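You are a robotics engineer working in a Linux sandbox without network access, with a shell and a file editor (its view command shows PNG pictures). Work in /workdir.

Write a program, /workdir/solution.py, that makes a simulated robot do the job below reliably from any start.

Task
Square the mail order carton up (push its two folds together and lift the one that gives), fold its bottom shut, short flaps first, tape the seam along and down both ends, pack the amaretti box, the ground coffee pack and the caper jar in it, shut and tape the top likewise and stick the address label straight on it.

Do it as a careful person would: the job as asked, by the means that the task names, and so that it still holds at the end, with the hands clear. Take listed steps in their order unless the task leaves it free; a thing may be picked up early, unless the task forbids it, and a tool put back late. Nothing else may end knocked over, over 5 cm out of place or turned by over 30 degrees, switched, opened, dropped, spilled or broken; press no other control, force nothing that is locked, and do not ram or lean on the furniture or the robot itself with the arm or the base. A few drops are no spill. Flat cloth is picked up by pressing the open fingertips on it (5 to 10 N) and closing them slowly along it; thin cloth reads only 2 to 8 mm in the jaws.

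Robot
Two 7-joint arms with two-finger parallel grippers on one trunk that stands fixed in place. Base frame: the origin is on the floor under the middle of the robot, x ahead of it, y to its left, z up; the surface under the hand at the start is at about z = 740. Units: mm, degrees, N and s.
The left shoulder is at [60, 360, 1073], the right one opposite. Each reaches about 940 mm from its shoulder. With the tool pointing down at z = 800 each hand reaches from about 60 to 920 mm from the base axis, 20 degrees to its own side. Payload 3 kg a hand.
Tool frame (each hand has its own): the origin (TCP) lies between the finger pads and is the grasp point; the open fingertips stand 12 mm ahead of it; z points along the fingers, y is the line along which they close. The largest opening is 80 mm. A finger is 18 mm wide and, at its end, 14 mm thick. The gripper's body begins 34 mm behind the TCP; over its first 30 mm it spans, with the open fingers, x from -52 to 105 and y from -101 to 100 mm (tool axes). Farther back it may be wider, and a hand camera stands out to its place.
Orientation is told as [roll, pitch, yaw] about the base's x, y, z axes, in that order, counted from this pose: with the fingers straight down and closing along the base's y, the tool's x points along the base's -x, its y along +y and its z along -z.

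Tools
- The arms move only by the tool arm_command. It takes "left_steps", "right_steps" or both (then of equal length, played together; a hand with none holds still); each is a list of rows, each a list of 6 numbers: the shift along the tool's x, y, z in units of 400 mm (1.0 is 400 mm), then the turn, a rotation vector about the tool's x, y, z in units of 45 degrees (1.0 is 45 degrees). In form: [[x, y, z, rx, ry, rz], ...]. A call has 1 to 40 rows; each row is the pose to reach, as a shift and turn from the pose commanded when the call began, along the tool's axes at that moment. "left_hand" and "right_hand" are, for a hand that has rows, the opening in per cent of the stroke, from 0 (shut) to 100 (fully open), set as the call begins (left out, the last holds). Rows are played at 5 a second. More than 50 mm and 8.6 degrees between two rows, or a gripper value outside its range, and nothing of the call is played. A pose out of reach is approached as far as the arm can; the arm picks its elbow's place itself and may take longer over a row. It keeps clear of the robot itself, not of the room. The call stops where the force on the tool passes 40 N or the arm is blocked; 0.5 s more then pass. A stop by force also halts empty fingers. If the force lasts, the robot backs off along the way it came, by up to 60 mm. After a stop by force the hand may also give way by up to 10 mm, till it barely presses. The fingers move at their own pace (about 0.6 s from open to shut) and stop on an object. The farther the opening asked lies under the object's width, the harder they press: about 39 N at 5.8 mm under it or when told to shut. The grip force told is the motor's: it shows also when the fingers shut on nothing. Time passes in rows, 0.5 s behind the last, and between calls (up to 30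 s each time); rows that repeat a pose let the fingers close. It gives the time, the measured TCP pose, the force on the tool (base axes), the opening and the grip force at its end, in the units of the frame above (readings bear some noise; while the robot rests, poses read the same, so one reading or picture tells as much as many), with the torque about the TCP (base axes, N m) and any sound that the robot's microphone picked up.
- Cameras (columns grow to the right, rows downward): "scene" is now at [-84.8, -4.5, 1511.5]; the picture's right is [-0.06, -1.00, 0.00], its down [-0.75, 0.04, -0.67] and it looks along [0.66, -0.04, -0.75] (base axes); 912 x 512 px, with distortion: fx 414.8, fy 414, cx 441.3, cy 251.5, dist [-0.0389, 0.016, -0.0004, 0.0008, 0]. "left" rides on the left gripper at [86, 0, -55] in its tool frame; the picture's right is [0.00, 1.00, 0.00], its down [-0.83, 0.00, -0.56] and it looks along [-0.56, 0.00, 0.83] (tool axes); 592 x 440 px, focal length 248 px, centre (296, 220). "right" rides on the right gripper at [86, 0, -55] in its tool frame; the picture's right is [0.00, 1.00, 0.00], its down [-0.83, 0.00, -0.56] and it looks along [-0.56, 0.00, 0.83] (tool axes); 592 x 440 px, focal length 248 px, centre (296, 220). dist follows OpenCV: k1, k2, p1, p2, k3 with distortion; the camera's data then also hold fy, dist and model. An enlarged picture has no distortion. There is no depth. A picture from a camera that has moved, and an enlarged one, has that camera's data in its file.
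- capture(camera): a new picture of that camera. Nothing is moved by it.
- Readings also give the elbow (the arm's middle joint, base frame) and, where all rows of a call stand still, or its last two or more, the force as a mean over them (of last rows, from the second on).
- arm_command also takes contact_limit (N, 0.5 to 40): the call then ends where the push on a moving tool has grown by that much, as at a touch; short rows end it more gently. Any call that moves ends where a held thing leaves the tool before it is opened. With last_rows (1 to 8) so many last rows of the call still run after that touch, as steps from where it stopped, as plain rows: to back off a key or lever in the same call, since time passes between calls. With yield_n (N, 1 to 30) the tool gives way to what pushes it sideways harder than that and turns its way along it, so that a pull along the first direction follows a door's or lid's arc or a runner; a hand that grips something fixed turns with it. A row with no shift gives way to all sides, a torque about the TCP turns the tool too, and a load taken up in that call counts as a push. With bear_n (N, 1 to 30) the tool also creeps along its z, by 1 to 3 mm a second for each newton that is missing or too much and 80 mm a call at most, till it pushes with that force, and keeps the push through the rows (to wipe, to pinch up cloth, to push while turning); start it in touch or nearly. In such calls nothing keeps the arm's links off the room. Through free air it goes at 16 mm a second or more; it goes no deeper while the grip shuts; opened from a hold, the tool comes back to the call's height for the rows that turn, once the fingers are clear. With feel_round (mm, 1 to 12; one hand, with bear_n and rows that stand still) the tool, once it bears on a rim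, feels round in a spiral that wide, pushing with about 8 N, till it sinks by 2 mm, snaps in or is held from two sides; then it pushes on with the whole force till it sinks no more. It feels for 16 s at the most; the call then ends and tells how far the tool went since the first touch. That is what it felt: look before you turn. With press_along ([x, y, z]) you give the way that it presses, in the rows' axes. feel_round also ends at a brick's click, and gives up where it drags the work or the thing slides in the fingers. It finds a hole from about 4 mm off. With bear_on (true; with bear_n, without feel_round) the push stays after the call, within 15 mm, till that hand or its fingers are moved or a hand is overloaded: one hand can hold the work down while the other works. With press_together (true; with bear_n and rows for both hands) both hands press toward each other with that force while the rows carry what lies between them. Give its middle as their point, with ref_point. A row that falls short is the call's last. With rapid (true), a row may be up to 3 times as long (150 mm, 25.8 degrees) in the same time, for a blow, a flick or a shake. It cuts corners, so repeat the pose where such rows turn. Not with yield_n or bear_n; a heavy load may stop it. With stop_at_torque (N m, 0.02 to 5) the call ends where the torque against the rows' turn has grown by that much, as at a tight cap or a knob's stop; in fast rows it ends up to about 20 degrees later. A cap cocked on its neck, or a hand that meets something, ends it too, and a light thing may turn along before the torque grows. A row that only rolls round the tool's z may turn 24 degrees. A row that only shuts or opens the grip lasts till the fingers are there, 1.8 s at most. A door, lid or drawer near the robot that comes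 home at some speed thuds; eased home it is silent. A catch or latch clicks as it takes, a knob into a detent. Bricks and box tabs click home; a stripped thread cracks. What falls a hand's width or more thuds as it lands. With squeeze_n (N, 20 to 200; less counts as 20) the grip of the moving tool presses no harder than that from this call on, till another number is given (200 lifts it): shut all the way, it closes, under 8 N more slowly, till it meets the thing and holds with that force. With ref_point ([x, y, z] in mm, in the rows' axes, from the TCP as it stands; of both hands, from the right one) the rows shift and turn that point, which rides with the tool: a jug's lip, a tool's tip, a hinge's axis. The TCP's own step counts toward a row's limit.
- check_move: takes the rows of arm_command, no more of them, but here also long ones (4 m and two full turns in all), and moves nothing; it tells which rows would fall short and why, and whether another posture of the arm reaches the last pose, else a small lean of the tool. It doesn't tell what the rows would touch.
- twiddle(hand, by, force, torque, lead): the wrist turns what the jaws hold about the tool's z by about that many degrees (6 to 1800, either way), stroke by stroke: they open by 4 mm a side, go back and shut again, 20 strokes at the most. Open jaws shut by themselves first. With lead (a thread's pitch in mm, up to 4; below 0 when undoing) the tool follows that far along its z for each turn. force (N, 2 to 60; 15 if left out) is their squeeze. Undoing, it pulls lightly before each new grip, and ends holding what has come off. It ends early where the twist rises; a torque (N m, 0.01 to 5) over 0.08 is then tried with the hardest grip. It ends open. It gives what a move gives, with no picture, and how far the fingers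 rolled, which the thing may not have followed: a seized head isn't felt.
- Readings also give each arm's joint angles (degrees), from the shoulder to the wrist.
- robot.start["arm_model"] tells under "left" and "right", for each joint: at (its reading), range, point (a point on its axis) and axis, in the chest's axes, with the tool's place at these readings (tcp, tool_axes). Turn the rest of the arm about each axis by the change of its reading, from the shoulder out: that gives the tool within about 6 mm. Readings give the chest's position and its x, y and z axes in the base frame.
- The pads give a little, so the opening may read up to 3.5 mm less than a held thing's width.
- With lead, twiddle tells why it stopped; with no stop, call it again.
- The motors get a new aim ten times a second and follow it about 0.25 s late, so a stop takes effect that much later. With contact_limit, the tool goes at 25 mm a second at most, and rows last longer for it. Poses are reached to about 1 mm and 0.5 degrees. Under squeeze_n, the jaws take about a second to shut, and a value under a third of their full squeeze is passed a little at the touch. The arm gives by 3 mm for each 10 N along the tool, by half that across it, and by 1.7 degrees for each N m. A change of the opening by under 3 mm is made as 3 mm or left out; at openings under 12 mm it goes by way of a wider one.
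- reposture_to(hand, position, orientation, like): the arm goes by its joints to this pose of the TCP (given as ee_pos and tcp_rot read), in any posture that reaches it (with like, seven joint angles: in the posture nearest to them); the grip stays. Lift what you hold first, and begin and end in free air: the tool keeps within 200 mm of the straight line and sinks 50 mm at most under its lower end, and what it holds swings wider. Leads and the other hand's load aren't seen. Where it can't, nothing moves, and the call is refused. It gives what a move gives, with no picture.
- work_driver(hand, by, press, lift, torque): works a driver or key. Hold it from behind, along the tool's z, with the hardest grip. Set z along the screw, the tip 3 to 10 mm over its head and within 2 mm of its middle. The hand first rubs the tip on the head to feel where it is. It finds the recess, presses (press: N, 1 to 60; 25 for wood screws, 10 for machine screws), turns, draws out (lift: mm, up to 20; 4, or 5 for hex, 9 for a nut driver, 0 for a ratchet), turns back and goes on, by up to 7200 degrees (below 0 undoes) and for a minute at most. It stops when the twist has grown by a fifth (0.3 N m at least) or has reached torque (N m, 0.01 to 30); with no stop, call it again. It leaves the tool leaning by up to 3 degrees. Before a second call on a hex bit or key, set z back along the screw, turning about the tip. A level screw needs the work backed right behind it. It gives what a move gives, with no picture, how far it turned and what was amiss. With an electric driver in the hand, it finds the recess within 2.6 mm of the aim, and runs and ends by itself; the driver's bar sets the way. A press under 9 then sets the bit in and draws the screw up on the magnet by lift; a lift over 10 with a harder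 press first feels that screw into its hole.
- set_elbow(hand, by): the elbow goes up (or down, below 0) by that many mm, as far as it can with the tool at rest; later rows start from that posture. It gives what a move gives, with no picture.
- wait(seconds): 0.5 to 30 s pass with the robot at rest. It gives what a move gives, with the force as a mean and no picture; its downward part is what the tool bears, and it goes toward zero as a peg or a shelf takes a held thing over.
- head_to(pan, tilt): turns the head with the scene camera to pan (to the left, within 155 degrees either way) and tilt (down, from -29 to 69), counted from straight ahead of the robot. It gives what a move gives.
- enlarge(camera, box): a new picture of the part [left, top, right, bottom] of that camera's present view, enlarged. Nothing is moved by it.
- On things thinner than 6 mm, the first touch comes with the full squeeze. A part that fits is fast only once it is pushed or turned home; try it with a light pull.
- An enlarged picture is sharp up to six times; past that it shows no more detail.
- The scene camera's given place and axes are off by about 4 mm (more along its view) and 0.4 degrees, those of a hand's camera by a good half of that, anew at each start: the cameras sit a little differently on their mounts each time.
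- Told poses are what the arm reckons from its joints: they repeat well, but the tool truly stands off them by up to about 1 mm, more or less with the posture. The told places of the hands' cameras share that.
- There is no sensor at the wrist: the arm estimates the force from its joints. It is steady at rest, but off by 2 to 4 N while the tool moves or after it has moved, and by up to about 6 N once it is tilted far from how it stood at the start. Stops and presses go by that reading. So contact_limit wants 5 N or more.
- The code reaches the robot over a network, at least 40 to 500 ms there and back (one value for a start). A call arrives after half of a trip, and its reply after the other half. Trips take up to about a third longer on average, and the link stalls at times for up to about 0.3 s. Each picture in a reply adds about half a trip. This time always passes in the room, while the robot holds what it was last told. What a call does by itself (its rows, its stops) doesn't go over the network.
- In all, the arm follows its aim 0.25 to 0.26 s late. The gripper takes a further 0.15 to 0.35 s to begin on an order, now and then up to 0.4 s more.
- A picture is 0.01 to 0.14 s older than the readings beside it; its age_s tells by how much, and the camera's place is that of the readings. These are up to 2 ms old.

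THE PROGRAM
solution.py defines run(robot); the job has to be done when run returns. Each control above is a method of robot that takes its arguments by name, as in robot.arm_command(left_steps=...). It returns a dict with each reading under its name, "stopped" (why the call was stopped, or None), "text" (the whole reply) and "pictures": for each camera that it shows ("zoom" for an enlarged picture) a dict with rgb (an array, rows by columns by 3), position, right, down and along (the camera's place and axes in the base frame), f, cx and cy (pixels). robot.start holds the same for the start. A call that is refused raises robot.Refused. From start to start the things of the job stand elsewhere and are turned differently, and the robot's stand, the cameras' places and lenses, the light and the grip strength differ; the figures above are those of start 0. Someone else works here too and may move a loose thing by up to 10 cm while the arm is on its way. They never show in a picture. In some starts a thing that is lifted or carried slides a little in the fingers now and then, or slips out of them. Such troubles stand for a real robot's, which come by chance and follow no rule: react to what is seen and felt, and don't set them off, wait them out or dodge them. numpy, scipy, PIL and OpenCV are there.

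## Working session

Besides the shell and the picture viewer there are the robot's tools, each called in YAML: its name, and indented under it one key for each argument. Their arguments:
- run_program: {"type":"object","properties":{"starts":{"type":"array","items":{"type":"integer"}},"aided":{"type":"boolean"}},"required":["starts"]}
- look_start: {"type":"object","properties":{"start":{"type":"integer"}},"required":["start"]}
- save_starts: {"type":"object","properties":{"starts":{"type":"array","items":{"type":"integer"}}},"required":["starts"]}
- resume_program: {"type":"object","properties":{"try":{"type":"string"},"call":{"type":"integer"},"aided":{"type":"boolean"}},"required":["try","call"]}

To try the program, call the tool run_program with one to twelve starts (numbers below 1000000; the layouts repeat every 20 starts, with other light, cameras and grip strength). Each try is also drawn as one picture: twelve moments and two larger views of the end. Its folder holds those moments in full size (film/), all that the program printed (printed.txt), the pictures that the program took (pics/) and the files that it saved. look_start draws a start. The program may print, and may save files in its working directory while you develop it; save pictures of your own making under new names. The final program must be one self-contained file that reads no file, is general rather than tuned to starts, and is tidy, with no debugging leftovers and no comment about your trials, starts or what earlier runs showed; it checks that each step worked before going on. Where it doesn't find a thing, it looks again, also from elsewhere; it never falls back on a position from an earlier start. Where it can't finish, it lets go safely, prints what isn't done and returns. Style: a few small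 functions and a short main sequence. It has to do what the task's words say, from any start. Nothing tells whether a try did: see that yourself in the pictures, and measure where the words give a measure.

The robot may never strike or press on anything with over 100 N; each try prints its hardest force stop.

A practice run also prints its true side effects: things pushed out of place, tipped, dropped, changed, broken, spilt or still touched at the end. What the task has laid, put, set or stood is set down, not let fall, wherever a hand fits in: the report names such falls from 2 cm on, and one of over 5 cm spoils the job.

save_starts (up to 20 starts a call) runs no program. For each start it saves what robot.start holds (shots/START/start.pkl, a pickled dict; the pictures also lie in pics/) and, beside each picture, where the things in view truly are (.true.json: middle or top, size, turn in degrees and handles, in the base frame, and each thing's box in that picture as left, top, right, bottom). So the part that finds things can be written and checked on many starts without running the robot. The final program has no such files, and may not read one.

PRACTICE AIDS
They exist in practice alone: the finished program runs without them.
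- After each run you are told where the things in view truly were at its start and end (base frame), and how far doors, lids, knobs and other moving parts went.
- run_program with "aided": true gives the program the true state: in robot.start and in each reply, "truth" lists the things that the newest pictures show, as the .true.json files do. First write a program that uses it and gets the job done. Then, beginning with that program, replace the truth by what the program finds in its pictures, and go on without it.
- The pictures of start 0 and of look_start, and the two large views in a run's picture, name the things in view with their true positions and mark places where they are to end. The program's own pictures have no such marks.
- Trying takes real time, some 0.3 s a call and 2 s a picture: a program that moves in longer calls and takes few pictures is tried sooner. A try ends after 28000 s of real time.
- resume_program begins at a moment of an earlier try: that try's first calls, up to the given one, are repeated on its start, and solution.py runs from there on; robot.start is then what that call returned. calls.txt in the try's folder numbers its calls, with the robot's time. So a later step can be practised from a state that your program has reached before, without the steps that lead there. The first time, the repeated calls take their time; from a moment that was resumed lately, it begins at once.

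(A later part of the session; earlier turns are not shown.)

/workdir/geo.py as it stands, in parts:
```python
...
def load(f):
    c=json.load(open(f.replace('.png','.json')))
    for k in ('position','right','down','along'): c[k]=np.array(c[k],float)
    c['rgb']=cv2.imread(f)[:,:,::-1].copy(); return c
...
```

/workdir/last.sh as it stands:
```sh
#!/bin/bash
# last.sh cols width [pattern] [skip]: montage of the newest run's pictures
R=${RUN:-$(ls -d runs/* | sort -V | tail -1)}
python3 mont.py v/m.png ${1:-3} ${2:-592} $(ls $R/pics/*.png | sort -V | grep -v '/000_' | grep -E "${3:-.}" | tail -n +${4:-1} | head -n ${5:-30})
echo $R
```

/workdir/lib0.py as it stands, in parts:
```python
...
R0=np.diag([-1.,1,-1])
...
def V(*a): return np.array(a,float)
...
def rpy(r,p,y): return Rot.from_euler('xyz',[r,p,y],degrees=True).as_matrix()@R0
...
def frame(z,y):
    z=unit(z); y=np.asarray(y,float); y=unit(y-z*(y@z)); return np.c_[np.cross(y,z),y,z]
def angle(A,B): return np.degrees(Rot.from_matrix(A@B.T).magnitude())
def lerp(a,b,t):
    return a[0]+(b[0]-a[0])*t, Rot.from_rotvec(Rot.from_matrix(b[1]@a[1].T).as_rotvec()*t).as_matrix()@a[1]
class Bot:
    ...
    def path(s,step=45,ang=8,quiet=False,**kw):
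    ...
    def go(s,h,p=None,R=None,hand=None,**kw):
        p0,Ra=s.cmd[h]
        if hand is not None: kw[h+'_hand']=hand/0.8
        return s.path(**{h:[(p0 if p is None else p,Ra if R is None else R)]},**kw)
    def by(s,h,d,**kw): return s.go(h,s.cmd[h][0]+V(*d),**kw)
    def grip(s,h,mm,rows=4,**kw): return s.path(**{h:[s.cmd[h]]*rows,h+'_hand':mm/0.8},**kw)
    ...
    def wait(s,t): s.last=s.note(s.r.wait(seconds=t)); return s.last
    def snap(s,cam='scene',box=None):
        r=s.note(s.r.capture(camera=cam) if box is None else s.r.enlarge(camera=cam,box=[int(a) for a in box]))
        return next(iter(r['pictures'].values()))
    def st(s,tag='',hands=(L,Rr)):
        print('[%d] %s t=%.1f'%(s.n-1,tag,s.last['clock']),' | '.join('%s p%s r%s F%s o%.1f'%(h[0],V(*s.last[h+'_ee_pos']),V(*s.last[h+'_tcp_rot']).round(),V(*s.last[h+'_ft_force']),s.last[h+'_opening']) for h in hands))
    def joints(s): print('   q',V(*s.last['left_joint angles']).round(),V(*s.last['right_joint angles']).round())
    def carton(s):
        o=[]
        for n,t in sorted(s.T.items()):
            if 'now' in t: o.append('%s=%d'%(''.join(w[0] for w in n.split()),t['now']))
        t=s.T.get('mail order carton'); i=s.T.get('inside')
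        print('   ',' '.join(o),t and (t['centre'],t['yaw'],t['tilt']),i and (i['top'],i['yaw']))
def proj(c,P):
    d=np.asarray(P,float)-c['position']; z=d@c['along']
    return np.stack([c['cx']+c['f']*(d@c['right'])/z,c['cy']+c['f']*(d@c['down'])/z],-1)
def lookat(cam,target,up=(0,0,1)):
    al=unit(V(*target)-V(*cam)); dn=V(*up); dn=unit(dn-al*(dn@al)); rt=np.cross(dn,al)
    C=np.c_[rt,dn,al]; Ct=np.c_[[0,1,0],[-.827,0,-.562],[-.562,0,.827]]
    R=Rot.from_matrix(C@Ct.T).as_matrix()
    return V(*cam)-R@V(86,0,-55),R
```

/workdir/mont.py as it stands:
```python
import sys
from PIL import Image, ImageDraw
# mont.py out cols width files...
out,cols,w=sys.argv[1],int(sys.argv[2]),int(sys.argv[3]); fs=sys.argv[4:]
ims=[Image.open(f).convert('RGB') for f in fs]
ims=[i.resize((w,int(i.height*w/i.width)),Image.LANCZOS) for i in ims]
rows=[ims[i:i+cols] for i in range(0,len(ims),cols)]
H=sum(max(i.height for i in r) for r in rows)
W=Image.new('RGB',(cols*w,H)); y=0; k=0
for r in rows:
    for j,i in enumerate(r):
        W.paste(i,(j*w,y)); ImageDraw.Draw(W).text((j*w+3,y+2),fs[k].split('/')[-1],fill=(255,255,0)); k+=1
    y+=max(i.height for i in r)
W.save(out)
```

resume_program:
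  try: "006_start9"
  call: 35
  aided: true

```text
start 9: the program ran to its end; ended at 60 s after 10 calls; force stops 0; side effects: none; picture: runs/007_start9/film.png
truly, at the start (base frame, mm): mail order carton middle [560.0, -135.0, 742.0], turned -90.0 degrees; amaretti box middle [468.0, 77.0, 765.0], turned 88.0 degrees; mail order carton inside top [510.0, -135.0, 818.0], turned -90.0 degrees; ground coffee pack middle [444.0, 243.0, 762.0], turned -133.0 degrees; caper jar middle [576.0, 191.0, 770.0], turned 104.0 degrees; address label middle [665.0, 150.0, 815.0], turned -90.0 degrees; label feeder middle [691.0, 150.0, 777.0], turned -90.0 degrees; mail order carton back bottom flap middle [466.0, -285.0, 751.0], turned to 0.0 degrees (shut 90.0, open 0.0); mail order carton back wall middle [560.0, -285.0, 751.0], turned to 178.0 degrees (shut 90.0, open 0.0); mail order carton front bottom flap middle [466.0, -135.0, 742.0], turned to 0.0 degrees (shut 90.0, open 0.0); mail order carton left bottom flap middle [470.0, -100.0, 748.0], turned to 0.0 degrees (shut 90.0, open 0.0); mail order carton left wall middle [560.0, -100.0, 748.0], turned to 2.0 degrees (shut 90.0, open 0.0); mail order carton back top flap middle [654.0, -285.0, 751.0], turned to 0.0 degrees (shut 90.0, open 0.0); mail order carton front top flap middle [654.0, -135.0, 742.0], turned to 0.0 degrees (shut 90.0, open 0.0); mail order carton left top flap middle [650.0, -100.0, 748.0], turned to 0.0 degrees (shut 90.0, open 0.0)
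truly, at the end (base frame, mm): mail order carton middle [558.0, -139.0, 742.0], turned -90.0 degrees; amaretti box middle [467.0, 81.0, 765.0], turned 89.0 degrees; mail order carton inside top [509.0, -138.0, 818.0], turned -90.0 degrees; ground coffee pack middle [444.0, 243.0, 762.0], turned -133.0 degrees; caper jar middle [576.0, 191.0, 770.0], turned 104.0 degrees; address label middle [665.0, 150.0, 815.0], turned -90.0 degrees; mail order carton left wall middle [559.0, -92.0, 784.0], turned to 31.1 degrees (shut 90.0, open 0.0); mail order carton left bottom flap middle [469.0, -91.0, 784.0], turned to -0.0 degrees (shut 90.0, open 0.0); mail order carton left top flap middle [649.0, -93.0, 784.0], turned to 0.0 degrees (shut 90.0, open 0.0); mail order carton back wall middle [557.0, -267.0, 823.0], turned to 148.9 degrees (shut 90.0, open 0.0); mail order carton right wall middle [557.0, -314.0, 781.0], turned to 31.1 degrees (shut 90.0, open 0.0); mail order carton back top flap middle [651.0, -268.0, 823.0], turned to 0.0 degrees (shut 90.0, open 0.0); mail order carton back bottom flap middle [464.0, -266.0, 823.0], turned to 0.0 degrees (shut 90.0, open 0.0); mail order carton right top flap middle [647.0, -315.0, 781.0], turned to -0.0 degrees (shut 90.0, open 0.0); mail order carton right bottom flap middle [467.0, -313.0, 781.0], turned to -0.0 degrees (shut 90.0, open 0.0); mail order carton front bottom flap middle [465.0, -138.0, 742.0], turned to 0.2 degrees (shut 90.0, open 0.0)
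truly, parts that move: mail order carton back bottom flap turns from 90 (shut) to 0 (open) degrees: 0 at the start, 0 to 0 on the way, 0 at the end; mail order carton back wall turns from 90 (shut) to 0 (open) degrees: 178 at the start, 94.7 to 178 on the way, 148.9 at the end; mail order carton front bottom flap turns from 90 (shut) to 0 (open) degrees: 0 at the start, 0 to 0.2 on the way, 0.2 at the end; mail order carton left bottom flap turns from 90 (shut) to 0 (open) degrees: 0 at the start, 0 to 0 on the way, -0 at the end; mail order carton left wall turns from 90 (shut) to 0 (open) degrees: 2 at the start, 2 to 85.4 on the way, 31.1 at the end; mail order carton back top flap turns from 90 (shut) to 0 (open) degrees: 0 at the start, 0 to 0 on the way, 0 at the end; mail order carton front top flap turns from 90 (shut) to 0 (open) degrees: 0 at the start, 0 to 0.1 on the way, 0.1 at the end; mail order carton left top flap turns from 90 (shut) to 0 (open) degrees: 0 at the start, 0 to 0 on the way, 0 at the end
[0]  t=36.4 l p[560.8  -5.8 754.8] r[  0. -25. -90.] F[ 0.1 12.2 -0.8] o64.2 | r p[ 560.8 -275.9  902.9] r[ -0. -10.  90.] F[-1.7 -8.8  8.8] o63.9
[1]  t=37.2 l p[559.9  -8.5 754.8] r[  0. -25. -90.] F[0.3 6.5 1.5] o63.9 | r p[ 560.2 -277.9  903.4] r[ -0. -10.  90.] F[-1.8 -3.3  3.1] o63.9
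[2]  t=38.0 l p[559.5 -10.1 755. ] r[  0. -24. -90.] F[1.1 3.4 1.2] o63.9 | r p[ 559.8 -281.5  906.9] r[ -0. -10.  90.] F[-0.5 -0.7  1.7] o63.9
[3]  t=38.9 l p[559.5 -10.2 755.1] r[  0. -24. -90.] F[0.9 3.4 0.7] o63.9 | r p[ 559.4 -285.1  911.1] r[ -0. -10.  90.] F[ 0.3 -0.6  1.5] o63.9
[3]  t=38.9 l p[559.5 -10.2 755.1] r[  0. -24. -90.] F[0.9 3.4 0.7] o63.9 | r p[ 559.4 -285.1  911.1] r[ -0. -10.  90.] F[ 0.3 -0.6  1.5] o63.9
    bbf=0 btf=0 bw=102 fbf=0 ftf=0 lbf=0 ltf=0 lw=77 rbf=0 rtf=0 rw=77 ([559.0, -140.0, 746.0], -90.0, 2) ([510.0, -137.0, 823.0], -90.0)
[5]  t=41.9 l p[559.5 -10.4 754.9] r[  0. -24. -90.] F[1.  1.4 1.3] o63.9 | r p[ 560.3 -364.7  940.6] r[ -0. -10.  90.] F[-1.9  0.   0.9] o63.9
    bbf=0 btf=0 bw=148 fbf=0 ftf=0 lbf=0 ltf=0 lw=31 rbf=0 rtf=0 rw=31 ([558.0, -139.0, 742.0], -90.0, 0) ([509.0, -138.0, 818.0], -90.0)
[7]  t=43.9 l p[559.6   8.3 854.5] r[  0. -24. -90.] F[ 0.5 -0.1  0.5] o63.9 | r p[ 560.5 -364.4  940.3] r[  0. -10.  90.] F[-1.9 -0.3  0.6] o63.9
    bbf=0 btf=0 bw=148 fbf=0 ftf=0 lbf=0 ltf=0 lw=31 rbf=0 rtf=0 rw=31 ([558.0, -139.0, 742.0], -90.0, 0) ([509.0, -138.0, 818.0], -90.0)
[9]  t=59.7 l p[559.3   8.2 855.5] r[  0. -24. -90.] F[ 0.4 -0.2  0.5] o63.9 | r p[ 560.4 -364.2  940.4] r[  0. -10.  90.] F[-2.  -0.3  0.7] o63.9
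    bbf=0 btf=0 bw=148 fbf=0 ftf=0 lbf=0 ltf=0 lw=31 rbf=0 rtf=0 rw=31 ([558.0, -139.0, 742.0], -90.0, 0) ([509.0, -138.0, 818.0], -90.0)
```

```bash
cd /workdir
cat > kin.py <<'E'
import pickle,numpy as np
from scipy.spatial.transform import Rotation as Rot
AM=pickle.load(open('/workdir/shots/0/start.pkl','rb'))['arm_model']
CH=np.array([0,0,1072.8])
def rod(a,t):
    K=np.array([[0,-a[2],a[1]],[a[2],0,-a[0]],[-a[1],a[0],0]]); return np.eye(3)+np.sin(t)*K+(1-np.cos(t))*K@K
class Arm:
    def __init__(s,h):
        m=AM[h]; s.at=np.array(m['at']); s.rg=np.array(m['range']); s.pt=np.array(m['point'])+CH
        s.ax=np.array(m['axis']); s.ax/=np.linalg.norm(s.ax,axis=1)[:,None]; s.tcp=np.array(m['tcp'])+CH; s.R=np.array(m['tool_axes']).T
    def fk(s,q):
        R=np.eye(3); t=np.zeros(3); P=[];A=[]
        for i in range(7):
            p=R@s.pt[i]+t; a=R@s.ax[i]; P.append(p); A.append(a)
            M=rod(a,np.radians(q[i]-s.at[i])); R=M@R; t=M@(t-p)+p
        return R@s.tcp+t,R@s.R,np.array(P),np.array(A)
    def ik(s,p,R,q,it=60,null=0.1):
        q=np.array(q,float); mid=s.rg.mean(1); hw=(s.rg[:,1]-s.rg[:,0])/2
        for k in range(it):
            p1,R1,P,A=s.fk(q); e=np.r_[(p-p1)/300,Rot.from_matrix(R@R1.T).as_rotvec()]
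            J=np.r_[np.cross(A,p1-P).T/300,A.T]; Ji=J.T@np.linalg.inv(J@J.T+1e-3*np.eye(6))
            u=(q-mid)/hw; g=-null*u**5*(k<it-8)
            d=Ji@e+(np.eye(7)-Ji@J)@g; d*=min(1,.3/(np.abs(d).max()+1e-9))
            q=np.clip(q+np.degrees(d),s.rg[:,0]+1,s.rg[:,1]-1)
        p1,R1,P,A=s.fk(q)
        return q,np.linalg.norm(p-p1)+3*np.degrees(Rot.from_matrix(R@R1.T).magnitude()),P
    def margin(s,q): return np.minimum(q-s.rg[:,0],s.rg[:,1]-q).min()
    def track(s,poses,q=None,show=True):
        from lib0 import lerp,angle
        q=s.at if q is None else q; a=s.fk(q)[:2]; worst=(0,999)
        for b in poses:
            b=(np.array(b[0],float),b[1]); n=int(max(1,np.linalg.norm(b[0]-a[0])/40,angle(a[1],b[1])/8)); m=999;E=0
            for k in range(1,n+1):
                q,e,P=s.ik(*lerp(a,b,k/n),q,14); m=min(m,s.margin(q)); E=max(E,e)
            if show: print('  p',b[0].round(),'q',q.round(),'err %.0f margin %.0f'%(E,m),'elbow',P[3].round(),'wrist',P[4].round())
            a=b
        return q
ARM={h:Arm(h) for h in ('left','right')}
E
python3 - <<'E'
from kin import *; from lib0 import *
A=ARM['right']
print(A.fk([20,18,-27,131,89,100,-58])[:2])
# gun held at handle x=-45: tool z=-gz, tool y=+-gy
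def gunpose(roller,t,tilt,sgn):
    # t travel dir (horizontal); tilt: handle lean from vertical toward travel
    gx=-(np.cos(np.radians(tilt))*Z+np.sin(np.radians(tilt))*t); gz=np.cross(Z,t)*1.0
    gy=np.cross(gz,gx)
    if gy@t>0: gz=-gz; gy=-gy
    p=roller-186*gx+34*gy
    return p,frame(-gz,sgn*gy)
for yaw in (180,150,135,90):
  for sgn in (1,-1):
    t=V(np.cos(np.radians(yaw)),np.sin(np.radians(yaw)),0); c=V(570,-220,0)
    print('travel yaw',yaw,'sgn',sgn)
    g0=rpy(0,0,20) if sgn==1 else rpy(0,0,-160)
    P=[((600,-590,1000),rpy(0,0,-70 if sgn<0 else 0)),((600,-590,1000),g0)]
    for h in (927,):
        P+=[gunpose(c-122*t+Z*(h+50),t,0,sgn),gunpose(c-122*t+Z*(h-50),t,0,sgn),gunpose(c+Z*(h+12),t,30,sgn),gunpose(c+122*t+Z*(860-50),t,60,sgn)]
    A.track(P)
E
```

```text
(array([ 548.1, -197.9, 1000.6]), array([[-1., -0., -0.],
       [-0.,  0.,  1.],
       [-0.,  1., -0.]]))
travel yaw 180 sgn 1
  p [ 600. -590. 1000.] q [-11.  11. -13. 115.   3.  54. -25.] err 0 margin 53 elbow [ 194. -404. 1367.] wrist [ 520. -553. 1207.]
  p [ 600. -590. 1000.] q [-12.  11. -11. 115.   3.  54. -45.] err 0 margin 59 elbow [ 193. -406. 1367.] wrist [ 520. -553. 1207.]
  p [ 726. -220. 1163.] q [-9. 27.  3. 92. 86. 95. 61.] err 0 margin 58 elbow [ 274. -390. 1317.] wrist [ 649. -427. 1205.]
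  p [ 726. -220. 1063.] q [-9. 34.  4. 93. 85. 94. 52.] err 0 margin 62 elbow [ 304. -394. 1287.] wrist [ 657. -427. 1117.]
  p [ 506. -220. 1117.] q [-13.  -4.   3. 139.  83.  97.  14.] err 0 margin 35 elbow [ 120. -370. 1394.] wrist [ 445. -427. 1180.]
  p [ 304. -220.  932.] q [-16.   2.  -0. 168.  74.  93. -51.] err 0 margin 6 elbow [ 152. -387. 1385.] wrist [ 290. -427. 1019.]
travel yaw 180 sgn -1
  p [ 600. -590. 1000.] q [-10.  11. -14. 115.   3.  54.  45.] err 0 margin 53 elbow [ 194. -403. 1367.] wrist [ 520. -552. 1207.]
  p [ 600. -590. 1000.] q [ 34.  21. -61. 115.  22.  57. 118.] err 12 margin 1 elbow [ 226. -336. 1353.] wrist [ 531. -536. 1207.]
  p [ 726. -220. 1163.] q [ 16.  30. -29.  93.  99. 106. 118.] err 372 margin 1 elbow [ 282. -339. 1312.] wrist [ 646. -431. 1198.]
  p [ 726. -220. 1063.] q [  9.  35. -20.  93.  94. 103. 118.] err 362 margin 1 elbow [ 308. -350. 1285.] wrist [ 656. -427. 1122.]
  p [ 506. -220. 1117.] q [ 13.  -4. -22. 139.  82.  96. 118.] err 319 margin 1 elbow [ 120. -378. 1393.] wrist [ 446. -427. 1179.]
  p [ 304. -220.  932.] q [  1.   3. -17. 168.  74.  93. 118.] err 201 margin 1 elbow [ 154. -383. 1385.] wrist [ 291. -427. 1019.]
travel yaw 150 sgn 1
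  p [ 600. -590. 1000.] q [-11.  11. -13. 115.   3.  54. -25.] err 0 margin 53 elbow [ 194. -404. 1367.] wrist [ 520. -553. 1207.]
  p [ 600. -590. 1000.] q [-12.  11. -11. 115.   3.  54. -45.] err 0 margin 59 elbow [ 193. -406. 1367.] wrist [ 520. -553. 1207.]
  p [ 705. -298. 1163.] q [-11.   8.   1. 117. 102.  74.  53.] err 0 margin 57 elbow [ 186. -382. 1373.] wrist [ 541. -442. 1216.]
  p [ 705. -298. 1063.] q [-12.  18.   2. 119. 104.  76.  42.] err 0 margin 55 elbow [ 231. -393. 1349.] wrist [ 551. -448. 1129.]
  p [ 515. -188. 1117.] q [ -4. -19.   8. 155. 116.  69.  11.] err 0 margin 19 elbow [  33. -346. 1398.] wrist [ 362. -339. 1184.]
  p [340. -87. 932.] q [ 12.  -3.  18. 173. 150.  85. -56.] err 35 margin 1 elbow [ 117. -322. 1392.] wrist [ 245. -254. 1027.]
travel yaw 150 sgn -1
  p [ 600. -590. 1000.] q [-10.  11. -14. 115.   3.  54.  45.] err 0 margin 53 elbow [ 194. -403. 1367.] wrist [ 520. -552. 1207.]
  p [ 600. -590. 1000.] q [ 34.  21. -61. 115.  22.  57. 118.] err 12 margin 1 elbow [ 226. -336. 1353.] wrist [ 531. -536. 1207.]
  p [ 705. -298. 1163.] q [ 22.  10. -33. 118. 107.  78. 118.] err 346 margin 1 elbow [ 190. -357. 1372.] wrist [ 538. -443. 1211.]
  p [ 705. -298. 1063.] q [  7.  18. -18. 119. 108.  81. 118.] err 337 margin 1 elbow [ 233. -366. 1350.] wrist [ 549. -447. 1131.]
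  p [ 515. -188. 1117.] q [ 24. -20. -20. 154. 113.  61. 118.] err 293 margin 1 elbow [  39. -400. 1396.] wrist [ 366. -341. 1187.]
  p [340. -87. 932.] q [ 103.  -65. -105.  168.  131.   40.   77.] err 165 margin 1 elbow [ 205. -630. 1186.] wrist [ 288. -296.  996.]
travel yaw 135 sgn 1
  p [ 600. -590. 1000.] q [-11.  11. -13. 115.   3.  54. -25.] err 0 margin 53 elbow [ 194. -404. 1367.] wrist [ 520. -553. 1207.]
  p [ 600. -590. 1000.] q [-12.  11. -11. 115.   3.  54. -45.] err 0 margin 59 elbow [ 193. -406. 1367.] wrist [ 520. -553. 1207.]
  p [ 680. -330. 1163.] q [-10.  -1.   1. 128. 113.  62.  47.] err 0 margin 46 elbow [ 138. -373. 1390.] wrist [ 488. -431. 1223.]
  p [ 680. -330. 1063.] q [-11.   9.   1. 130. 118.  68.  35.] err 0 margin 44 elbow [ 190. -384. 1372.] wrist [ 498. -441. 1135.]
  p [ 525. -175. 1117.] q [  1. -22.  12. 155. 139.  54.   2.] err 0 margin 19 elbow [  15. -344. 1396.] wrist [ 345. -288. 1191.]
  p [382. -32. 932.] q [ 17.   4.  28. 167. 163.  80. -62.] err 105 margin 1 elbow [ 137. -296. 1384.] wrist [ 233. -187. 1019.]
travel yaw 135 sgn -1
  p [ 600. -590. 1000.] q [-10.  11. -14. 115.   3.  54.  45.] err 0 margin 53 elbow [ 194. -403. 1367.] wrist [ 520. -552. 1207.]
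  p [ 600. -590. 1000.] q [ 34.  21. -61. 115.  22.  57. 118.] err 12 margin 1 elbow [ 226. -336. 1353.] wrist [ 531. -536. 1207.]
  p [ 680. -330. 1163.] q [ 36.  -1. -45. 128. 115.  62. 118.] err 324 margin 1 elbow [ 137. -377. 1390.] wrist [ 487. -431. 1220.]
  p [ 680. -330. 1063.] q [ 23.  10. -34. 131. 120.  72. 118.] err 317 margin 1 elbow [ 192. -355. 1371.] wrist [ 495. -438. 1136.]
  p [ 525. -175. 1117.] q [ 89. -62. -73. 145. 155.  17. 115.] err 275 margin 1 elbow [ 136. -629. 1243.] wrist [ 414. -357. 1189.]
  p [382. -32. 932.] q [ 123.  -65. -109.  163.  153.   63.   63.] err 0 margin 6 elbow [ 287. -567. 1183.] wrist [ 287. -230.  981.]
travel yaw 90 sgn 1
  p [ 600. -590. 1000.] q [-11.  11. -13. 115.   3.  54. -25.] err 0 margin 53 elbow [ 194. -404. 1367.] wrist [ 520. -553. 1207.]
  p [ 600. -590. 1000.] q [-12.  11. -11. 115.   3.  54. -45.] err 0 margin 59 elbow [ 193. -406. 1367.] wrist [ 520. -553. 1207.]
  p [ 570. -376. 1163.] q [  33.  -31.  -35.  149. -163.   34.  -20.] err 52 margin 1 elbow [  -4. -458. 1378.] wrist [ 362. -405. 1245.]
  p [ 570. -376. 1063.] q [  46.  -23.  -51.  157. -163.   51.  -16.] err 98 margin 1 elbow [  53. -461. 1383.] wrist [ 358. -397. 1144.]
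  p [ 570. -156. 1117.] q [  51.  -14.  -22.  147. -142.   53.  -61.] err 56 margin 1 elbow [  81. -382. 1398.] wrist [ 363. -201. 1193.]
  p [570.  46. 932.] q [  62.   29.  -12.  122. -123.   68.  -81.] err 0 margin 25 elbow [ 180. -169. 1309.] wrist [ 363.   15. 1015.]
travel yaw 90 sgn -1
  p [ 600. -590. 1000.] q [-10.  11. -14. 115.   3.  54.  45.] err 0 margin 53 elbow [ 194. -403. 1367.] wrist [ 520. -552. 1207.]
  p [ 600. -590. 1000.] q [ 34.  21. -61. 115.  22.  57. 118.] err 12 margin 1 elbow [ 226. -336. 1353.] wrist [ 531. -536. 1207.]
  p [ 570. -376. 1163.] q [ 108.   22. -118.  166.  -11.  -32.   24.] err 259 margin 1 elbow [ 105. -260. 1381.] wrist [ 315. -410. 1084.]
  p [ 570. -376. 1063.] q [ 67.  13. -71. 173.  -3. -32.  12.] err 385 margin 1 elbow [ 170. -302. 1375.] wrist [ 265. -388. 1004.]
  p [ 570. -156. 1117.] q [112.  73. -92. 155.   7. -32.  38.] err 358 margin 1 elbow [  25.  -50. 1170.] wrist [ 358. -239. 1084.]
  p [570.  46. 932.] q [122.  98. -76. 127.  27.  -8.  25.] err 51 margin 1 elbow [ -34.  -54. 1009.] wrist [353. -24. 945.]
```

```bash
cd /workdir; cat lib0.py - > solution.py <<'E'
GX=-40
def gunpose(roller,tilt,t=-X):
    gx=-(np.cos(np.radians(tilt))*Z+np.sin(np.radians(tilt))*t); gz=np.cross(Z,t)
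    gy=np.cross(gz,gx)
    if gz@Y>0: gz=-gz; gy=-gy
    return V(*roller)-(141-GX)*gx+34*gy,frame(-gz,gy)
def run(robot):
    b=Bot(robot)
    g=b.T['red tape gun']; R=rpy(0,0,g['yaw']); gx=-R[:,0]; gy=R[:,1]
    p=V(*g['centre'])+GX*gx-16*gy
    b.path(left=[((520,300,1000),R0)],right=[(p+150*Z,R)],right_hand=65)
    b.go(Rr,p+30*Z); b.go(Rr,p,step=10); b.st()
    b.grip(Rr,0,5); b.st(); print(b.last['right_finger_force'])
    b.by(Rr,(0,0,60),step=10); b.wait(1); b.st(); print(b.last['right_ft_torque'])
    b.snap(Rr); b.snap('scene',(570,120,770,280)); print(b.T['red tape gun'])
    b.go(Rr,(600,-450,1050),rpy(0,0,0))
    b.go(Rr,*gunpose((620,-200,880),30),ang=6); b.wait(1); b.st(); b.joints(); print(b.last['right_ft_torque'])
    p,R=lookat((560,60,930),(580,-200,800),(0,0,1))
    b.go(L,p+100*Z,R); b.go(L,p,R); b.st(); b.joints()
    b.snap(L); print(b.T['red tape gun'])
    b.go(Rr,*gunpose((620,-200,785),30)); b.wait(.5); b.st()
    b.go(Rr,*gunpose((620,-200,755),30),step=3,contact_limit=6); b.st(); b.snap(L); print(b.T['red tape gun'])
E
```

```text
(no output)
```

run_program:
  starts: [0]
  aided: true

```text
start 0: the program ran to its end; ended at 28 s after 18 calls; force stops 0; side effects: parcel gun is still touched; picture: runs/008_start0/film.png
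truly, at the start (base frame, mm): amaretti box middle [455.0, 7.0, 765.0], turned 80.0 degrees; mail order carton inside top [608.0, -127.0, 818.0], turned -147.0 degrees; ground coffee pack middle [563.0, 95.0, 762.0], turned -106.0 degrees; caper jar middle [456.0, 168.0, 770.0], turned 99.0 degrees; address label middle [725.0, 44.0, 815.0], turned -100.0 degrees; label feeder middle [751.0, 40.0, 777.0], turned -100.0 degrees; mail order carton back top flap middle [561.0, -329.0, 751.0], turned to 0.0 degrees (shut 90.0, open 0.0); mail order carton back wall middle [510.0, -251.0, 751.0], turned to 178.0 degrees (shut 90.0, open 0.0); mail order carton left bottom flap middle [615.0, -74.0, 748.0], turned to 0.0 degrees (shut 90.0, open 0.0); mail order carton front top flap middle [687.0, -247.0, 742.0], turned to 0.0 degrees (shut 90.0, open 0.0); mail order carton right wall middle [480.0, -271.0, 744.0], turned to 2.0 degrees (shut 90.0, open 0.0); mail order carton left top flap middle [714.0, -224.0, 748.0], turned to 0.0 degrees (shut 90.0, open 0.0); mail order carton left wall middle [664.0, -149.0, 748.0], turned to 2.0 degrees (shut 90.0, open 0.0); mail order carton front bottom flap middle [583.0, -90.0, 742.0], turned to 0.0 degrees (shut 90.0, open 0.0); mail order carton back bottom flap middle [458.0, -173.0, 751.0], turned to 0.0 degrees (shut 90.0, open 0.0); red tape gun middle [632.0, -575.0, 769.0], turned 22.0 degrees
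truly, at the end (base frame, mm): mail order carton middle [635.0, -169.0, 742.0], turned -147.0 degrees; amaretti box middle [455.0, 7.0, 765.0], turned 80.0 degrees; mail order carton inside top [608.0, -127.0, 818.0], turned -147.0 degrees; ground coffee pack middle [563.0, 95.0, 762.0], turned -106.0 degrees; caper jar middle [456.0, 168.0, 770.0], turned 99.0 degrees; address label middle [725.0, 44.0, 815.0], turned -100.0 degrees; red tape gun middle [595.0, -201.0, 912.0], turned 0.0 degrees; mail order carton left bottom flap middle [615.0, -74.0, 748.0], turned to 0.0 degrees (shut 90.0, open 0.0); mail order carton front bottom flap middle [583.0, -90.0, 742.0], turned to 0.0 degrees (shut 90.0, open 0.0); mail order carton back wall middle [510.0, -251.0, 751.0], turned to 178.0 degrees (shut 90.0, open 0.0); mail order carton back bottom flap middle [458.0, -173.0, 751.0], turned to 0.0 degrees (shut 90.0, open 0.0); mail order carton right wall middle [480.0, -271.0, 744.0], turned to 2.0 degrees (shut 90.0, open 0.0); mail order carton left wall middle [664.0, -149.0, 748.0], turned to 2.0 degrees (shut 90.0, open 0.0); mail order carton back top flap middle [561.0, -329.0, 751.0], turned to 0.0 degrees (shut 90.0, open 0.0); mail order carton front top flap middle [687.0, -247.0, 742.0], turned to 0.0 degrees (shut 90.0, open 0.0); mail order carton right top flap middle [530.0, -346.0, 744.0], turned to -0.0 degrees (shut 90.0, open 0.0)
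truly, parts that move: mail order carton back top flap turns from 90 (shut) to 0 (open) degrees: 0 at the start, 0 to 0 on the way, 0 at the end; mail order carton back wall turns from 90 (shut) to 0 (open) degrees: 178 at the start, 178 to 178 on the way, 178 at the end; mail order carton left bottom flap turns from 90 (shut) to 0 (open) degrees: 0 at the start, 0 to 0 on the way, 0 at the end; mail order carton front top flap turns from 90 (shut) to 0 (open) degrees: 0 at the start, 0 to 0 on the way, 0 at the end; mail order carton right wall turns from 90 (shut) to 0 (open) degrees: 2 at the start, 2 to 2 on the way, 2 at the end; mail order carton left top flap turns from 90 (shut) to 0 (open) degrees: 0 at the start, 0 to 0 on the way, 0 at the end; mail order carton left wall turns from 90 (shut) to 0 (open) degrees: 2 at the start, 2 to 2 on the way, 2 at the end; mail order carton front bottom flap turns from 90 (shut) to 0 (open) degrees: 0 at the start, 0 to 0 on the way, 0 at the end
[3]  t=4.6 l p[ 519.6  299.7 1000.1] r[ 0. -0.  0.] F[ 0.4  0.4 -0.6] o80.1 | r p[ 600.7 -605.5  769.7] r[ 0.  0. 22.] F[ 0.6 -0.2 -0.7] o52.0
[4]  t=7.3 l p[ 519.7  299.6 1000.1] r[ 0. -0.  0.] F[ 0.5  0.3 -0.6] o80.1 | r p[ 600.4 -605.4  768.6] r[-0.  0. 22.] F[-0.4 -1.2 -0.4] o21.9
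39.4
[6]  t=10.7 l p[ 519.7  299.5 1000.1] r[ 0. -0.  0.] F[ 0.3  0.  -0.7] o80.1 | r p[ 600.4 -605.3  829.6] r[ 0.  0. 22.] F[ 0.3 -0.3 -4.3] o21.9
[0.06, 0.22, 0.04]
{'name': 'red tape gun', 'centre': [631.0, -574.0, 830.0], 'size': [307.0, 125.0, 58.0], 'yaw': 22.0, 'tilt': 0, 'foot_top_z': [801.0, 859.0], 'handles': [[551.0, -625.0, 830.0]]}
[11]  t=19.1 l p[ 519.7  299.6 1000.1] r[ 0. -0.  0.] F[ 0.7 -0.7 -0.6] o80.1 | r p[ 558.9 -199.5 1053.6] r[90. 60.  0.] F[-2.7  1.7 -3.3] o21.9
   q [  7.  -9.   0. 140.   0.  49.   8.] [ -5.  11.  -1. 130.  86.  94.   9.]
[0.09, 0.26, -0.46]
[13]  t=23.2 l p[568.1 -42.  923.5] r[  0. -29. -86.] F[1.1 0.4 1.4] o80.1 | r p[ 558.8 -199.5 1053.7] r[90. 60.  0.] F[-2.   2.4 -5. ] o21.9
   q [ 21.  23.  16. 117.  38.  26. -83.] [ -5.  11.  -1. 130.  86.  94.   9.]
{'name': 'red tape gun', 'centre': [594.0, -200.0, 1027.0], 'size': [307.0, 125.0, 58.0], 'yaw': 0.0, 'tilt': 90, 'foot_top_z': [863.0, 1191.0], 'handles': [[532.0, -200.0, 1100.0]]}
[16]  t=25.5 l p[567.9 -41.6 923.8] r[  0. -29. -86.] F[1.5 1.6 0.7] o80.1 | r p[ 558.8 -199.6  959. ] r[90. 60.  0.] F[-2.9  2.5 -4.4] o21.9
  [17] stopped in row 9 (right hand): the force on the tool changed by as much as was asked; the commanded pose now lies on the row's line, as far along as the tool got
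[17]  t=27.9 l p[567.8 -41.7 923.8] r[  0. -29. -86.] F[0.8 1.5 0.6] o80.1 | r p[ 559.5 -199.9  937.8] r[90. 60.  0.] F[-3.1  0.7 -2.6] o21.9
{'name': 'red tape gun', 'centre': [595.0, -201.0, 912.0], 'size': [307.0, 125.0, 58.0], 'yaw': 0.0, 'tilt': 90, 'foot_top_z': [748.0, 1076.0], 'handles': [[532.0, -200.0, 984.0]]}
```

```bash
cd /workdir; ./last.sh 4 450
```

```text
runs/008_start0
```

View /workdir/v/m.png

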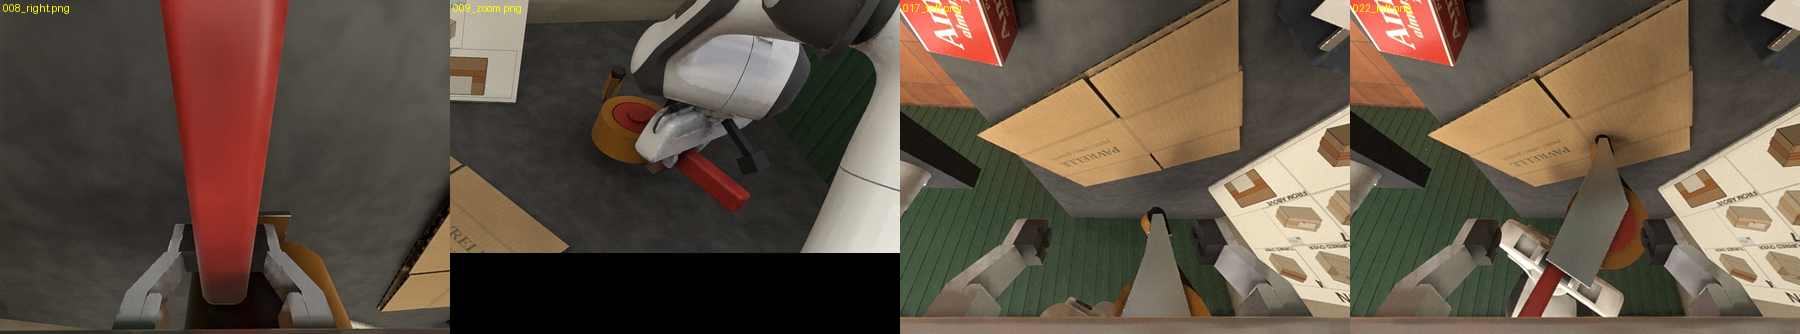

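```bash
cd /workdir; cat >> lib0.py <<'E'
GX=-40
def gunpose(roller,tilt,t=-X):
    gx=-(np.cos(np.radians(tilt))*Z+np.sin(np.radians(tilt))*t); gz=np.cross(Z,t)
    gy=np.cross(gz,gx)
    if gz@Y>0: gz=-gz; gy=-gy
    return V(*roller)-(141-GX)*gx+34*gy,frame(-gz,gy)
E
cat lib0.py - > solution.py <<'E'
def run(robot):
    b=Bot(robot)
    def look(p):
        b.st('',[Rr]); print('   T',b.last['right_ft_torque']); u,v=proj(c,p); b.snap(L,(u-110,v-80,u+110,v+80)); g=b.T['red tape gun']; print('   ',g['centre'],g['handles']); b.carton()
    c=b.snap(L)
    b.go(Rr,*gunpose((620,-200,762),30),step=3); b.wait(.5); look((600,-200,770))
    b.go(Rr,*gunpose((570,-200,762),30),step=5); b.wait(.5); look((600,-200,770))
    b.go(Rr,*gunpose((520,-200,762),30),step=5); b.wait(.5); look((560,-200,770))
    b.go(Rr,*gunpose((520,-200,762),0),step=5,ang=3); b.wait(.5); look((560,-200,770))
    for a in (-20,-35):
        b.path(right=[gunpose((520,-200,764),t) for t in np.linspace(a+15,a,6)]); b.wait(.5); look((560,-200,770))
    b.go(Rr,*gunpose((520,-200,790),-35),step=3); b.wait(.5); look((560,-200,770))
    b.path(right=[gunpose((520,-200,790),t) for t in np.linspace(-35,-60,8)]); b.wait(.5); look((560,-200,770))
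    b.go(Rr,*gunpose((500,-200,850),-60),step=5); b.wait(.5); look((560,-200,790))
E
```

```text
(no output)
```

resume_program:
  try: "008_start0"
  call: 18
  aided: true

```text
start 0: the program ran to its end; ended at 60 s after 28 calls; force stops 0; side effects: parcel gun is still touched; picture: runs/009_start0/film.png
truly, at the start (base frame, mm): amaretti box middle [455.0, 7.0, 765.0], turned 80.0 degrees; mail order carton inside top [608.0, -127.0, 818.0], turned -147.0 degrees; ground coffee pack middle [563.0, 95.0, 762.0], turned -106.0 degrees; caper jar middle [456.0, 168.0, 770.0], turned 99.0 degrees; address label middle [725.0, 44.0, 815.0], turned -100.0 degrees; label feeder middle [751.0, 40.0, 777.0], turned -100.0 degrees; mail order carton back top flap middle [561.0, -329.0, 751.0], turned to 0.0 degrees (shut 90.0, open 0.0); mail order carton back wall middle [510.0, -251.0, 751.0], turned to 178.0 degrees (shut 90.0, open 0.0); mail order carton left bottom flap middle [615.0, -74.0, 748.0], turned to 0.0 degrees (shut 90.0, open 0.0); mail order carton front top flap middle [687.0, -247.0, 742.0], turned to 0.0 degrees (shut 90.0, open 0.0); mail order carton right wall middle [480.0, -271.0, 744.0], turned to 2.0 degrees (shut 90.0, open 0.0); mail order carton left top flap middle [714.0, -224.0, 748.0], turned to 0.0 degrees (shut 90.0, open 0.0); mail order carton left wall middle [664.0, -149.0, 748.0], turned to 2.0 degrees (shut 90.0, open 0.0); mail order carton front bottom flap middle [583.0, -90.0, 742.0], turned to 0.0 degrees (shut 90.0, open 0.0); mail order carton back bottom flap middle [458.0, -173.0, 751.0], turned to 0.0 degrees (shut 90.0, open 0.0); red tape gun middle [632.0, -575.0, 769.0], turned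 22.0 degrees
truly, at the end (base frame, mm): mail order carton middle [635.0, -169.0, 742.0], turned -147.0 degrees; amaretti box middle [455.0, 7.0, 765.0], turned 80.0 degrees; mail order carton inside top [607.0, -127.0, 818.0], turned -147.0 degrees; ground coffee pack middle [563.0, 95.0, 762.0], turned -106.0 degrees; caper jar middle [456.0, 168.0, 770.0], turned 99.0 degrees; address label middle [725.0, 44.0, 815.0], turned -100.0 degrees; red tape gun middle [647.0, -202.0, 875.0], turned -178.0 degrees; mail order carton left top flap middle [713.0, -225.0, 748.0], turned to 0.0 degrees (shut 90.0, open 0.0); mail order carton left wall middle [664.0, -150.0, 748.0], turned to 2.0 degrees (shut 90.0, open 0.0); mail order carton front top flap middle [686.0, -247.0, 742.0], turned to 0.1 degrees (shut 90.0, open 0.0); mail order carton left bottom flap middle [614.0, -74.0, 748.0], turned to 0.0 degrees (shut 90.0, open 0.0); mail order carton front bottom flap middle [583.0, -91.0, 742.0], turned to 0.1 degrees (shut 90.0, open 0.0); mail order carton back wall middle [509.0, -251.0, 751.0], turned to 178.0 degrees (shut 90.0, open 0.0); mail order carton back top flap middle [561.0, -330.0, 751.0], turned to 0.0 degrees (shut 90.0, open 0.0); mail order carton back bottom flap middle [458.0, -173.0, 751.0], turned to 0.0 degrees (shut 90.0, open 0.0); label feeder middle [751.0, 40.0, 777.0], turned -100.0 degrees
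truly, parts that move: mail order carton back top flap turns from 90 (shut) to 0 (open) degrees: 0 at the start, 0 to 0 on the way, 0 at the end; mail order carton back wall turns from 90 (shut) to 0 (open) degrees: 178 at the start, 178 to 178 on the way, 178 at the end; mail order carton left bottom flap turns from 90 (shut) to 0 (open) degrees: 0 at the start, 0 to 0 on the way, 0 at the end; mail order carton front top flap turns from 90 (shut) to 0 (open) degrees: 0 at the start, 0 to 0.1 on the way, 0.1 at the end; mail order carton right wall turns from 90 (shut) to 0 (open) degrees: 2 at the start, 2 to 2 on the way, 2 at the end; mail order carton left top flap turns from 90 (shut) to 0 (open) degrees: 0 at the start, 0 to 0 on the way, 0 at the end; mail order carton left wall turns from 90 (shut) to 0 (open) degrees: 2 at the start, 2 to 2 on the way, 2 at the end; mail order carton front bottom flap turns from 90 (shut) to 0 (open) degrees: 0 at the start, 0 to 0.1 on the way, 0.1 at the end
   [594.0, -200.0, 912.0] [[531.0, -200.0, 984.0]]
    bbf=0 btf=0 bw=178 fbf=0 ftf=0 lbf=0 ltf=0 lw=2 rw=2 ([635.0, -169.0, 742.0], -147.0, 0) ([608.0, -127.0, 818.0], -147.0)
[6]  t=33.6 r p[ 508.7 -200.3  937.9] r[90. 59.  0.] F[-1.8  2.9  3. ] o21.9
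   T [0.23, -0.48, -0.28]
    [544.0, -201.0, 912.0] [[481.0, -201.0, 983.0]]
    bbf=0 btf=0 bw=178 fbf=0 ftf=0 lbf=0 ltf=0 lw=2 rw=2 ([635.0, -169.0, 742.0], -147.0, 0) ([608.0, -127.0, 818.0], -147.0)
[9]  t=37.3 r p[ 457.9 -200.4  938. ] r[90. 60. -0.] F[-1.9  2.4  3.8] o21.9
   T [0.04, -0.24, -0.25]
    [493.0, -201.0, 912.0] [[431.0, -201.0, 984.0]]
    bbf=0 btf=0 bw=178 fbf=0 ftf=0 lbf=0 ltf=0 lw=2 rbf=0 rw=2 ([635.0, -169.0, 742.0], -147.0, 0) ([608.0, -127.0, 818.0], -147.0)
[12]  t=43.0 r p[ 553.6 -199.6  945.8] r[-96.  89. 174.] F[-3.2  2.5  6.1] o21.9
   T [0.29, 0.23, -0.47]
    [570.0, -200.0, 905.0] [[554.0, -200.0, 999.0]]
    bbf=0 btf=0 bw=178 fbf=0 ftf=0 lbf=0 ltf=0 lw=2 rbf=0 rw=2 ([635.0, -169.0, 742.0], -147.0, 0) ([607.0, -127.0, 819.0], -147.0)
[15]  t=45.8 r p[ 612.7 -200.2  923. ] r[ -90.   69. -180.] F[-1.7  0.1  0. ] o21.9
   T [0.23, 0.34, -0.2]
    [615.0, -201.0, 879.0] [[632.0, -200.0, 973.0]]
    bbf=0 btf=0 bw=178 fbf=0 ftf=0 lbf=0 ltf=0 lw=2 rbf=0 rw=2 ([635.0, -169.0, 742.0], -147.0, 0) ([608.0, -127.0, 818.0], -147.0)
[18]  t=48.7 r p[ 650.2 -200.   892.2] r[ -90.   54. -180.] F[-1.6  2.5 -1. ] o21.9
   T [0.21, 0.58, -0.14]
    [641.0, -201.0, 849.0] [[682.0, -200.0, 935.0]]
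    bbf=0 btf=0 bw=178 fbf=0 ftf=0 lbf=0 ltf=0 lw=2 rbf=0 rw=2 ([635.0, -169.0, 742.0], -147.0, 0) ([608.0, -127.0, 818.0], -147.0)
[21]  t=52.2 r p[ 651.  -200.1  917.9] r[ -90.   55. -180.] F[-1.6  2.  -5.5] o21.9
   T [0.28, -0.05, -0.1]
    [642.0, -201.0, 875.0] [[682.0, -200.0, 961.0]]
    bbf=0 btf=0 bw=178 fbf=0 ftf=0 lbf=0 ltf=0 lw=2 rbf=0 rw=2 ([635.0, -169.0, 742.0], -147.0, 0) ([608.0, -127.0, 818.0], -147.0)
[24]  t=55.5 r p[ 695.  -197.7  860. ] r[ -90.   28. -180.] F[ 1.2  2.9 19.1] o23.0
   T [-0.1, 0.87, -0.32]
    [666.0, -199.0, 828.0] [[744.0, -197.0, 882.0]]
    bbf=0 btf=0 bw=178 fbf=0 ftf=0 lbf=0 ltf=0 lw=2 rbf=0 rw=2 ([635.0, -169.0, 742.0], -147.0, 0) ([607.0, -127.0, 818.0], -147.0)
[27]  t=59.8 r p[ 672.5 -200.   909.8] r[ -90.   30. -180.] F[-1.6  1.5 -5.6] o21.9
   T [0.29, -0.14, -0.29]
    [647.0, -201.0, 875.0] [[720.0, -199.0, 937.0]]
    bbf=0 btf=0 bw=178 fbf=0 ftf=0 lbf=0 ltf=0 lw=2 rbf=0 rw=2 ([635.0, -169.0, 742.0], -147.0, 0) ([607.0, -127.0, 818.0], -147.0)
```

```bash
cd /workdir; ./last.sh 4 450 zoom
```

```text
runs/009_start0
```

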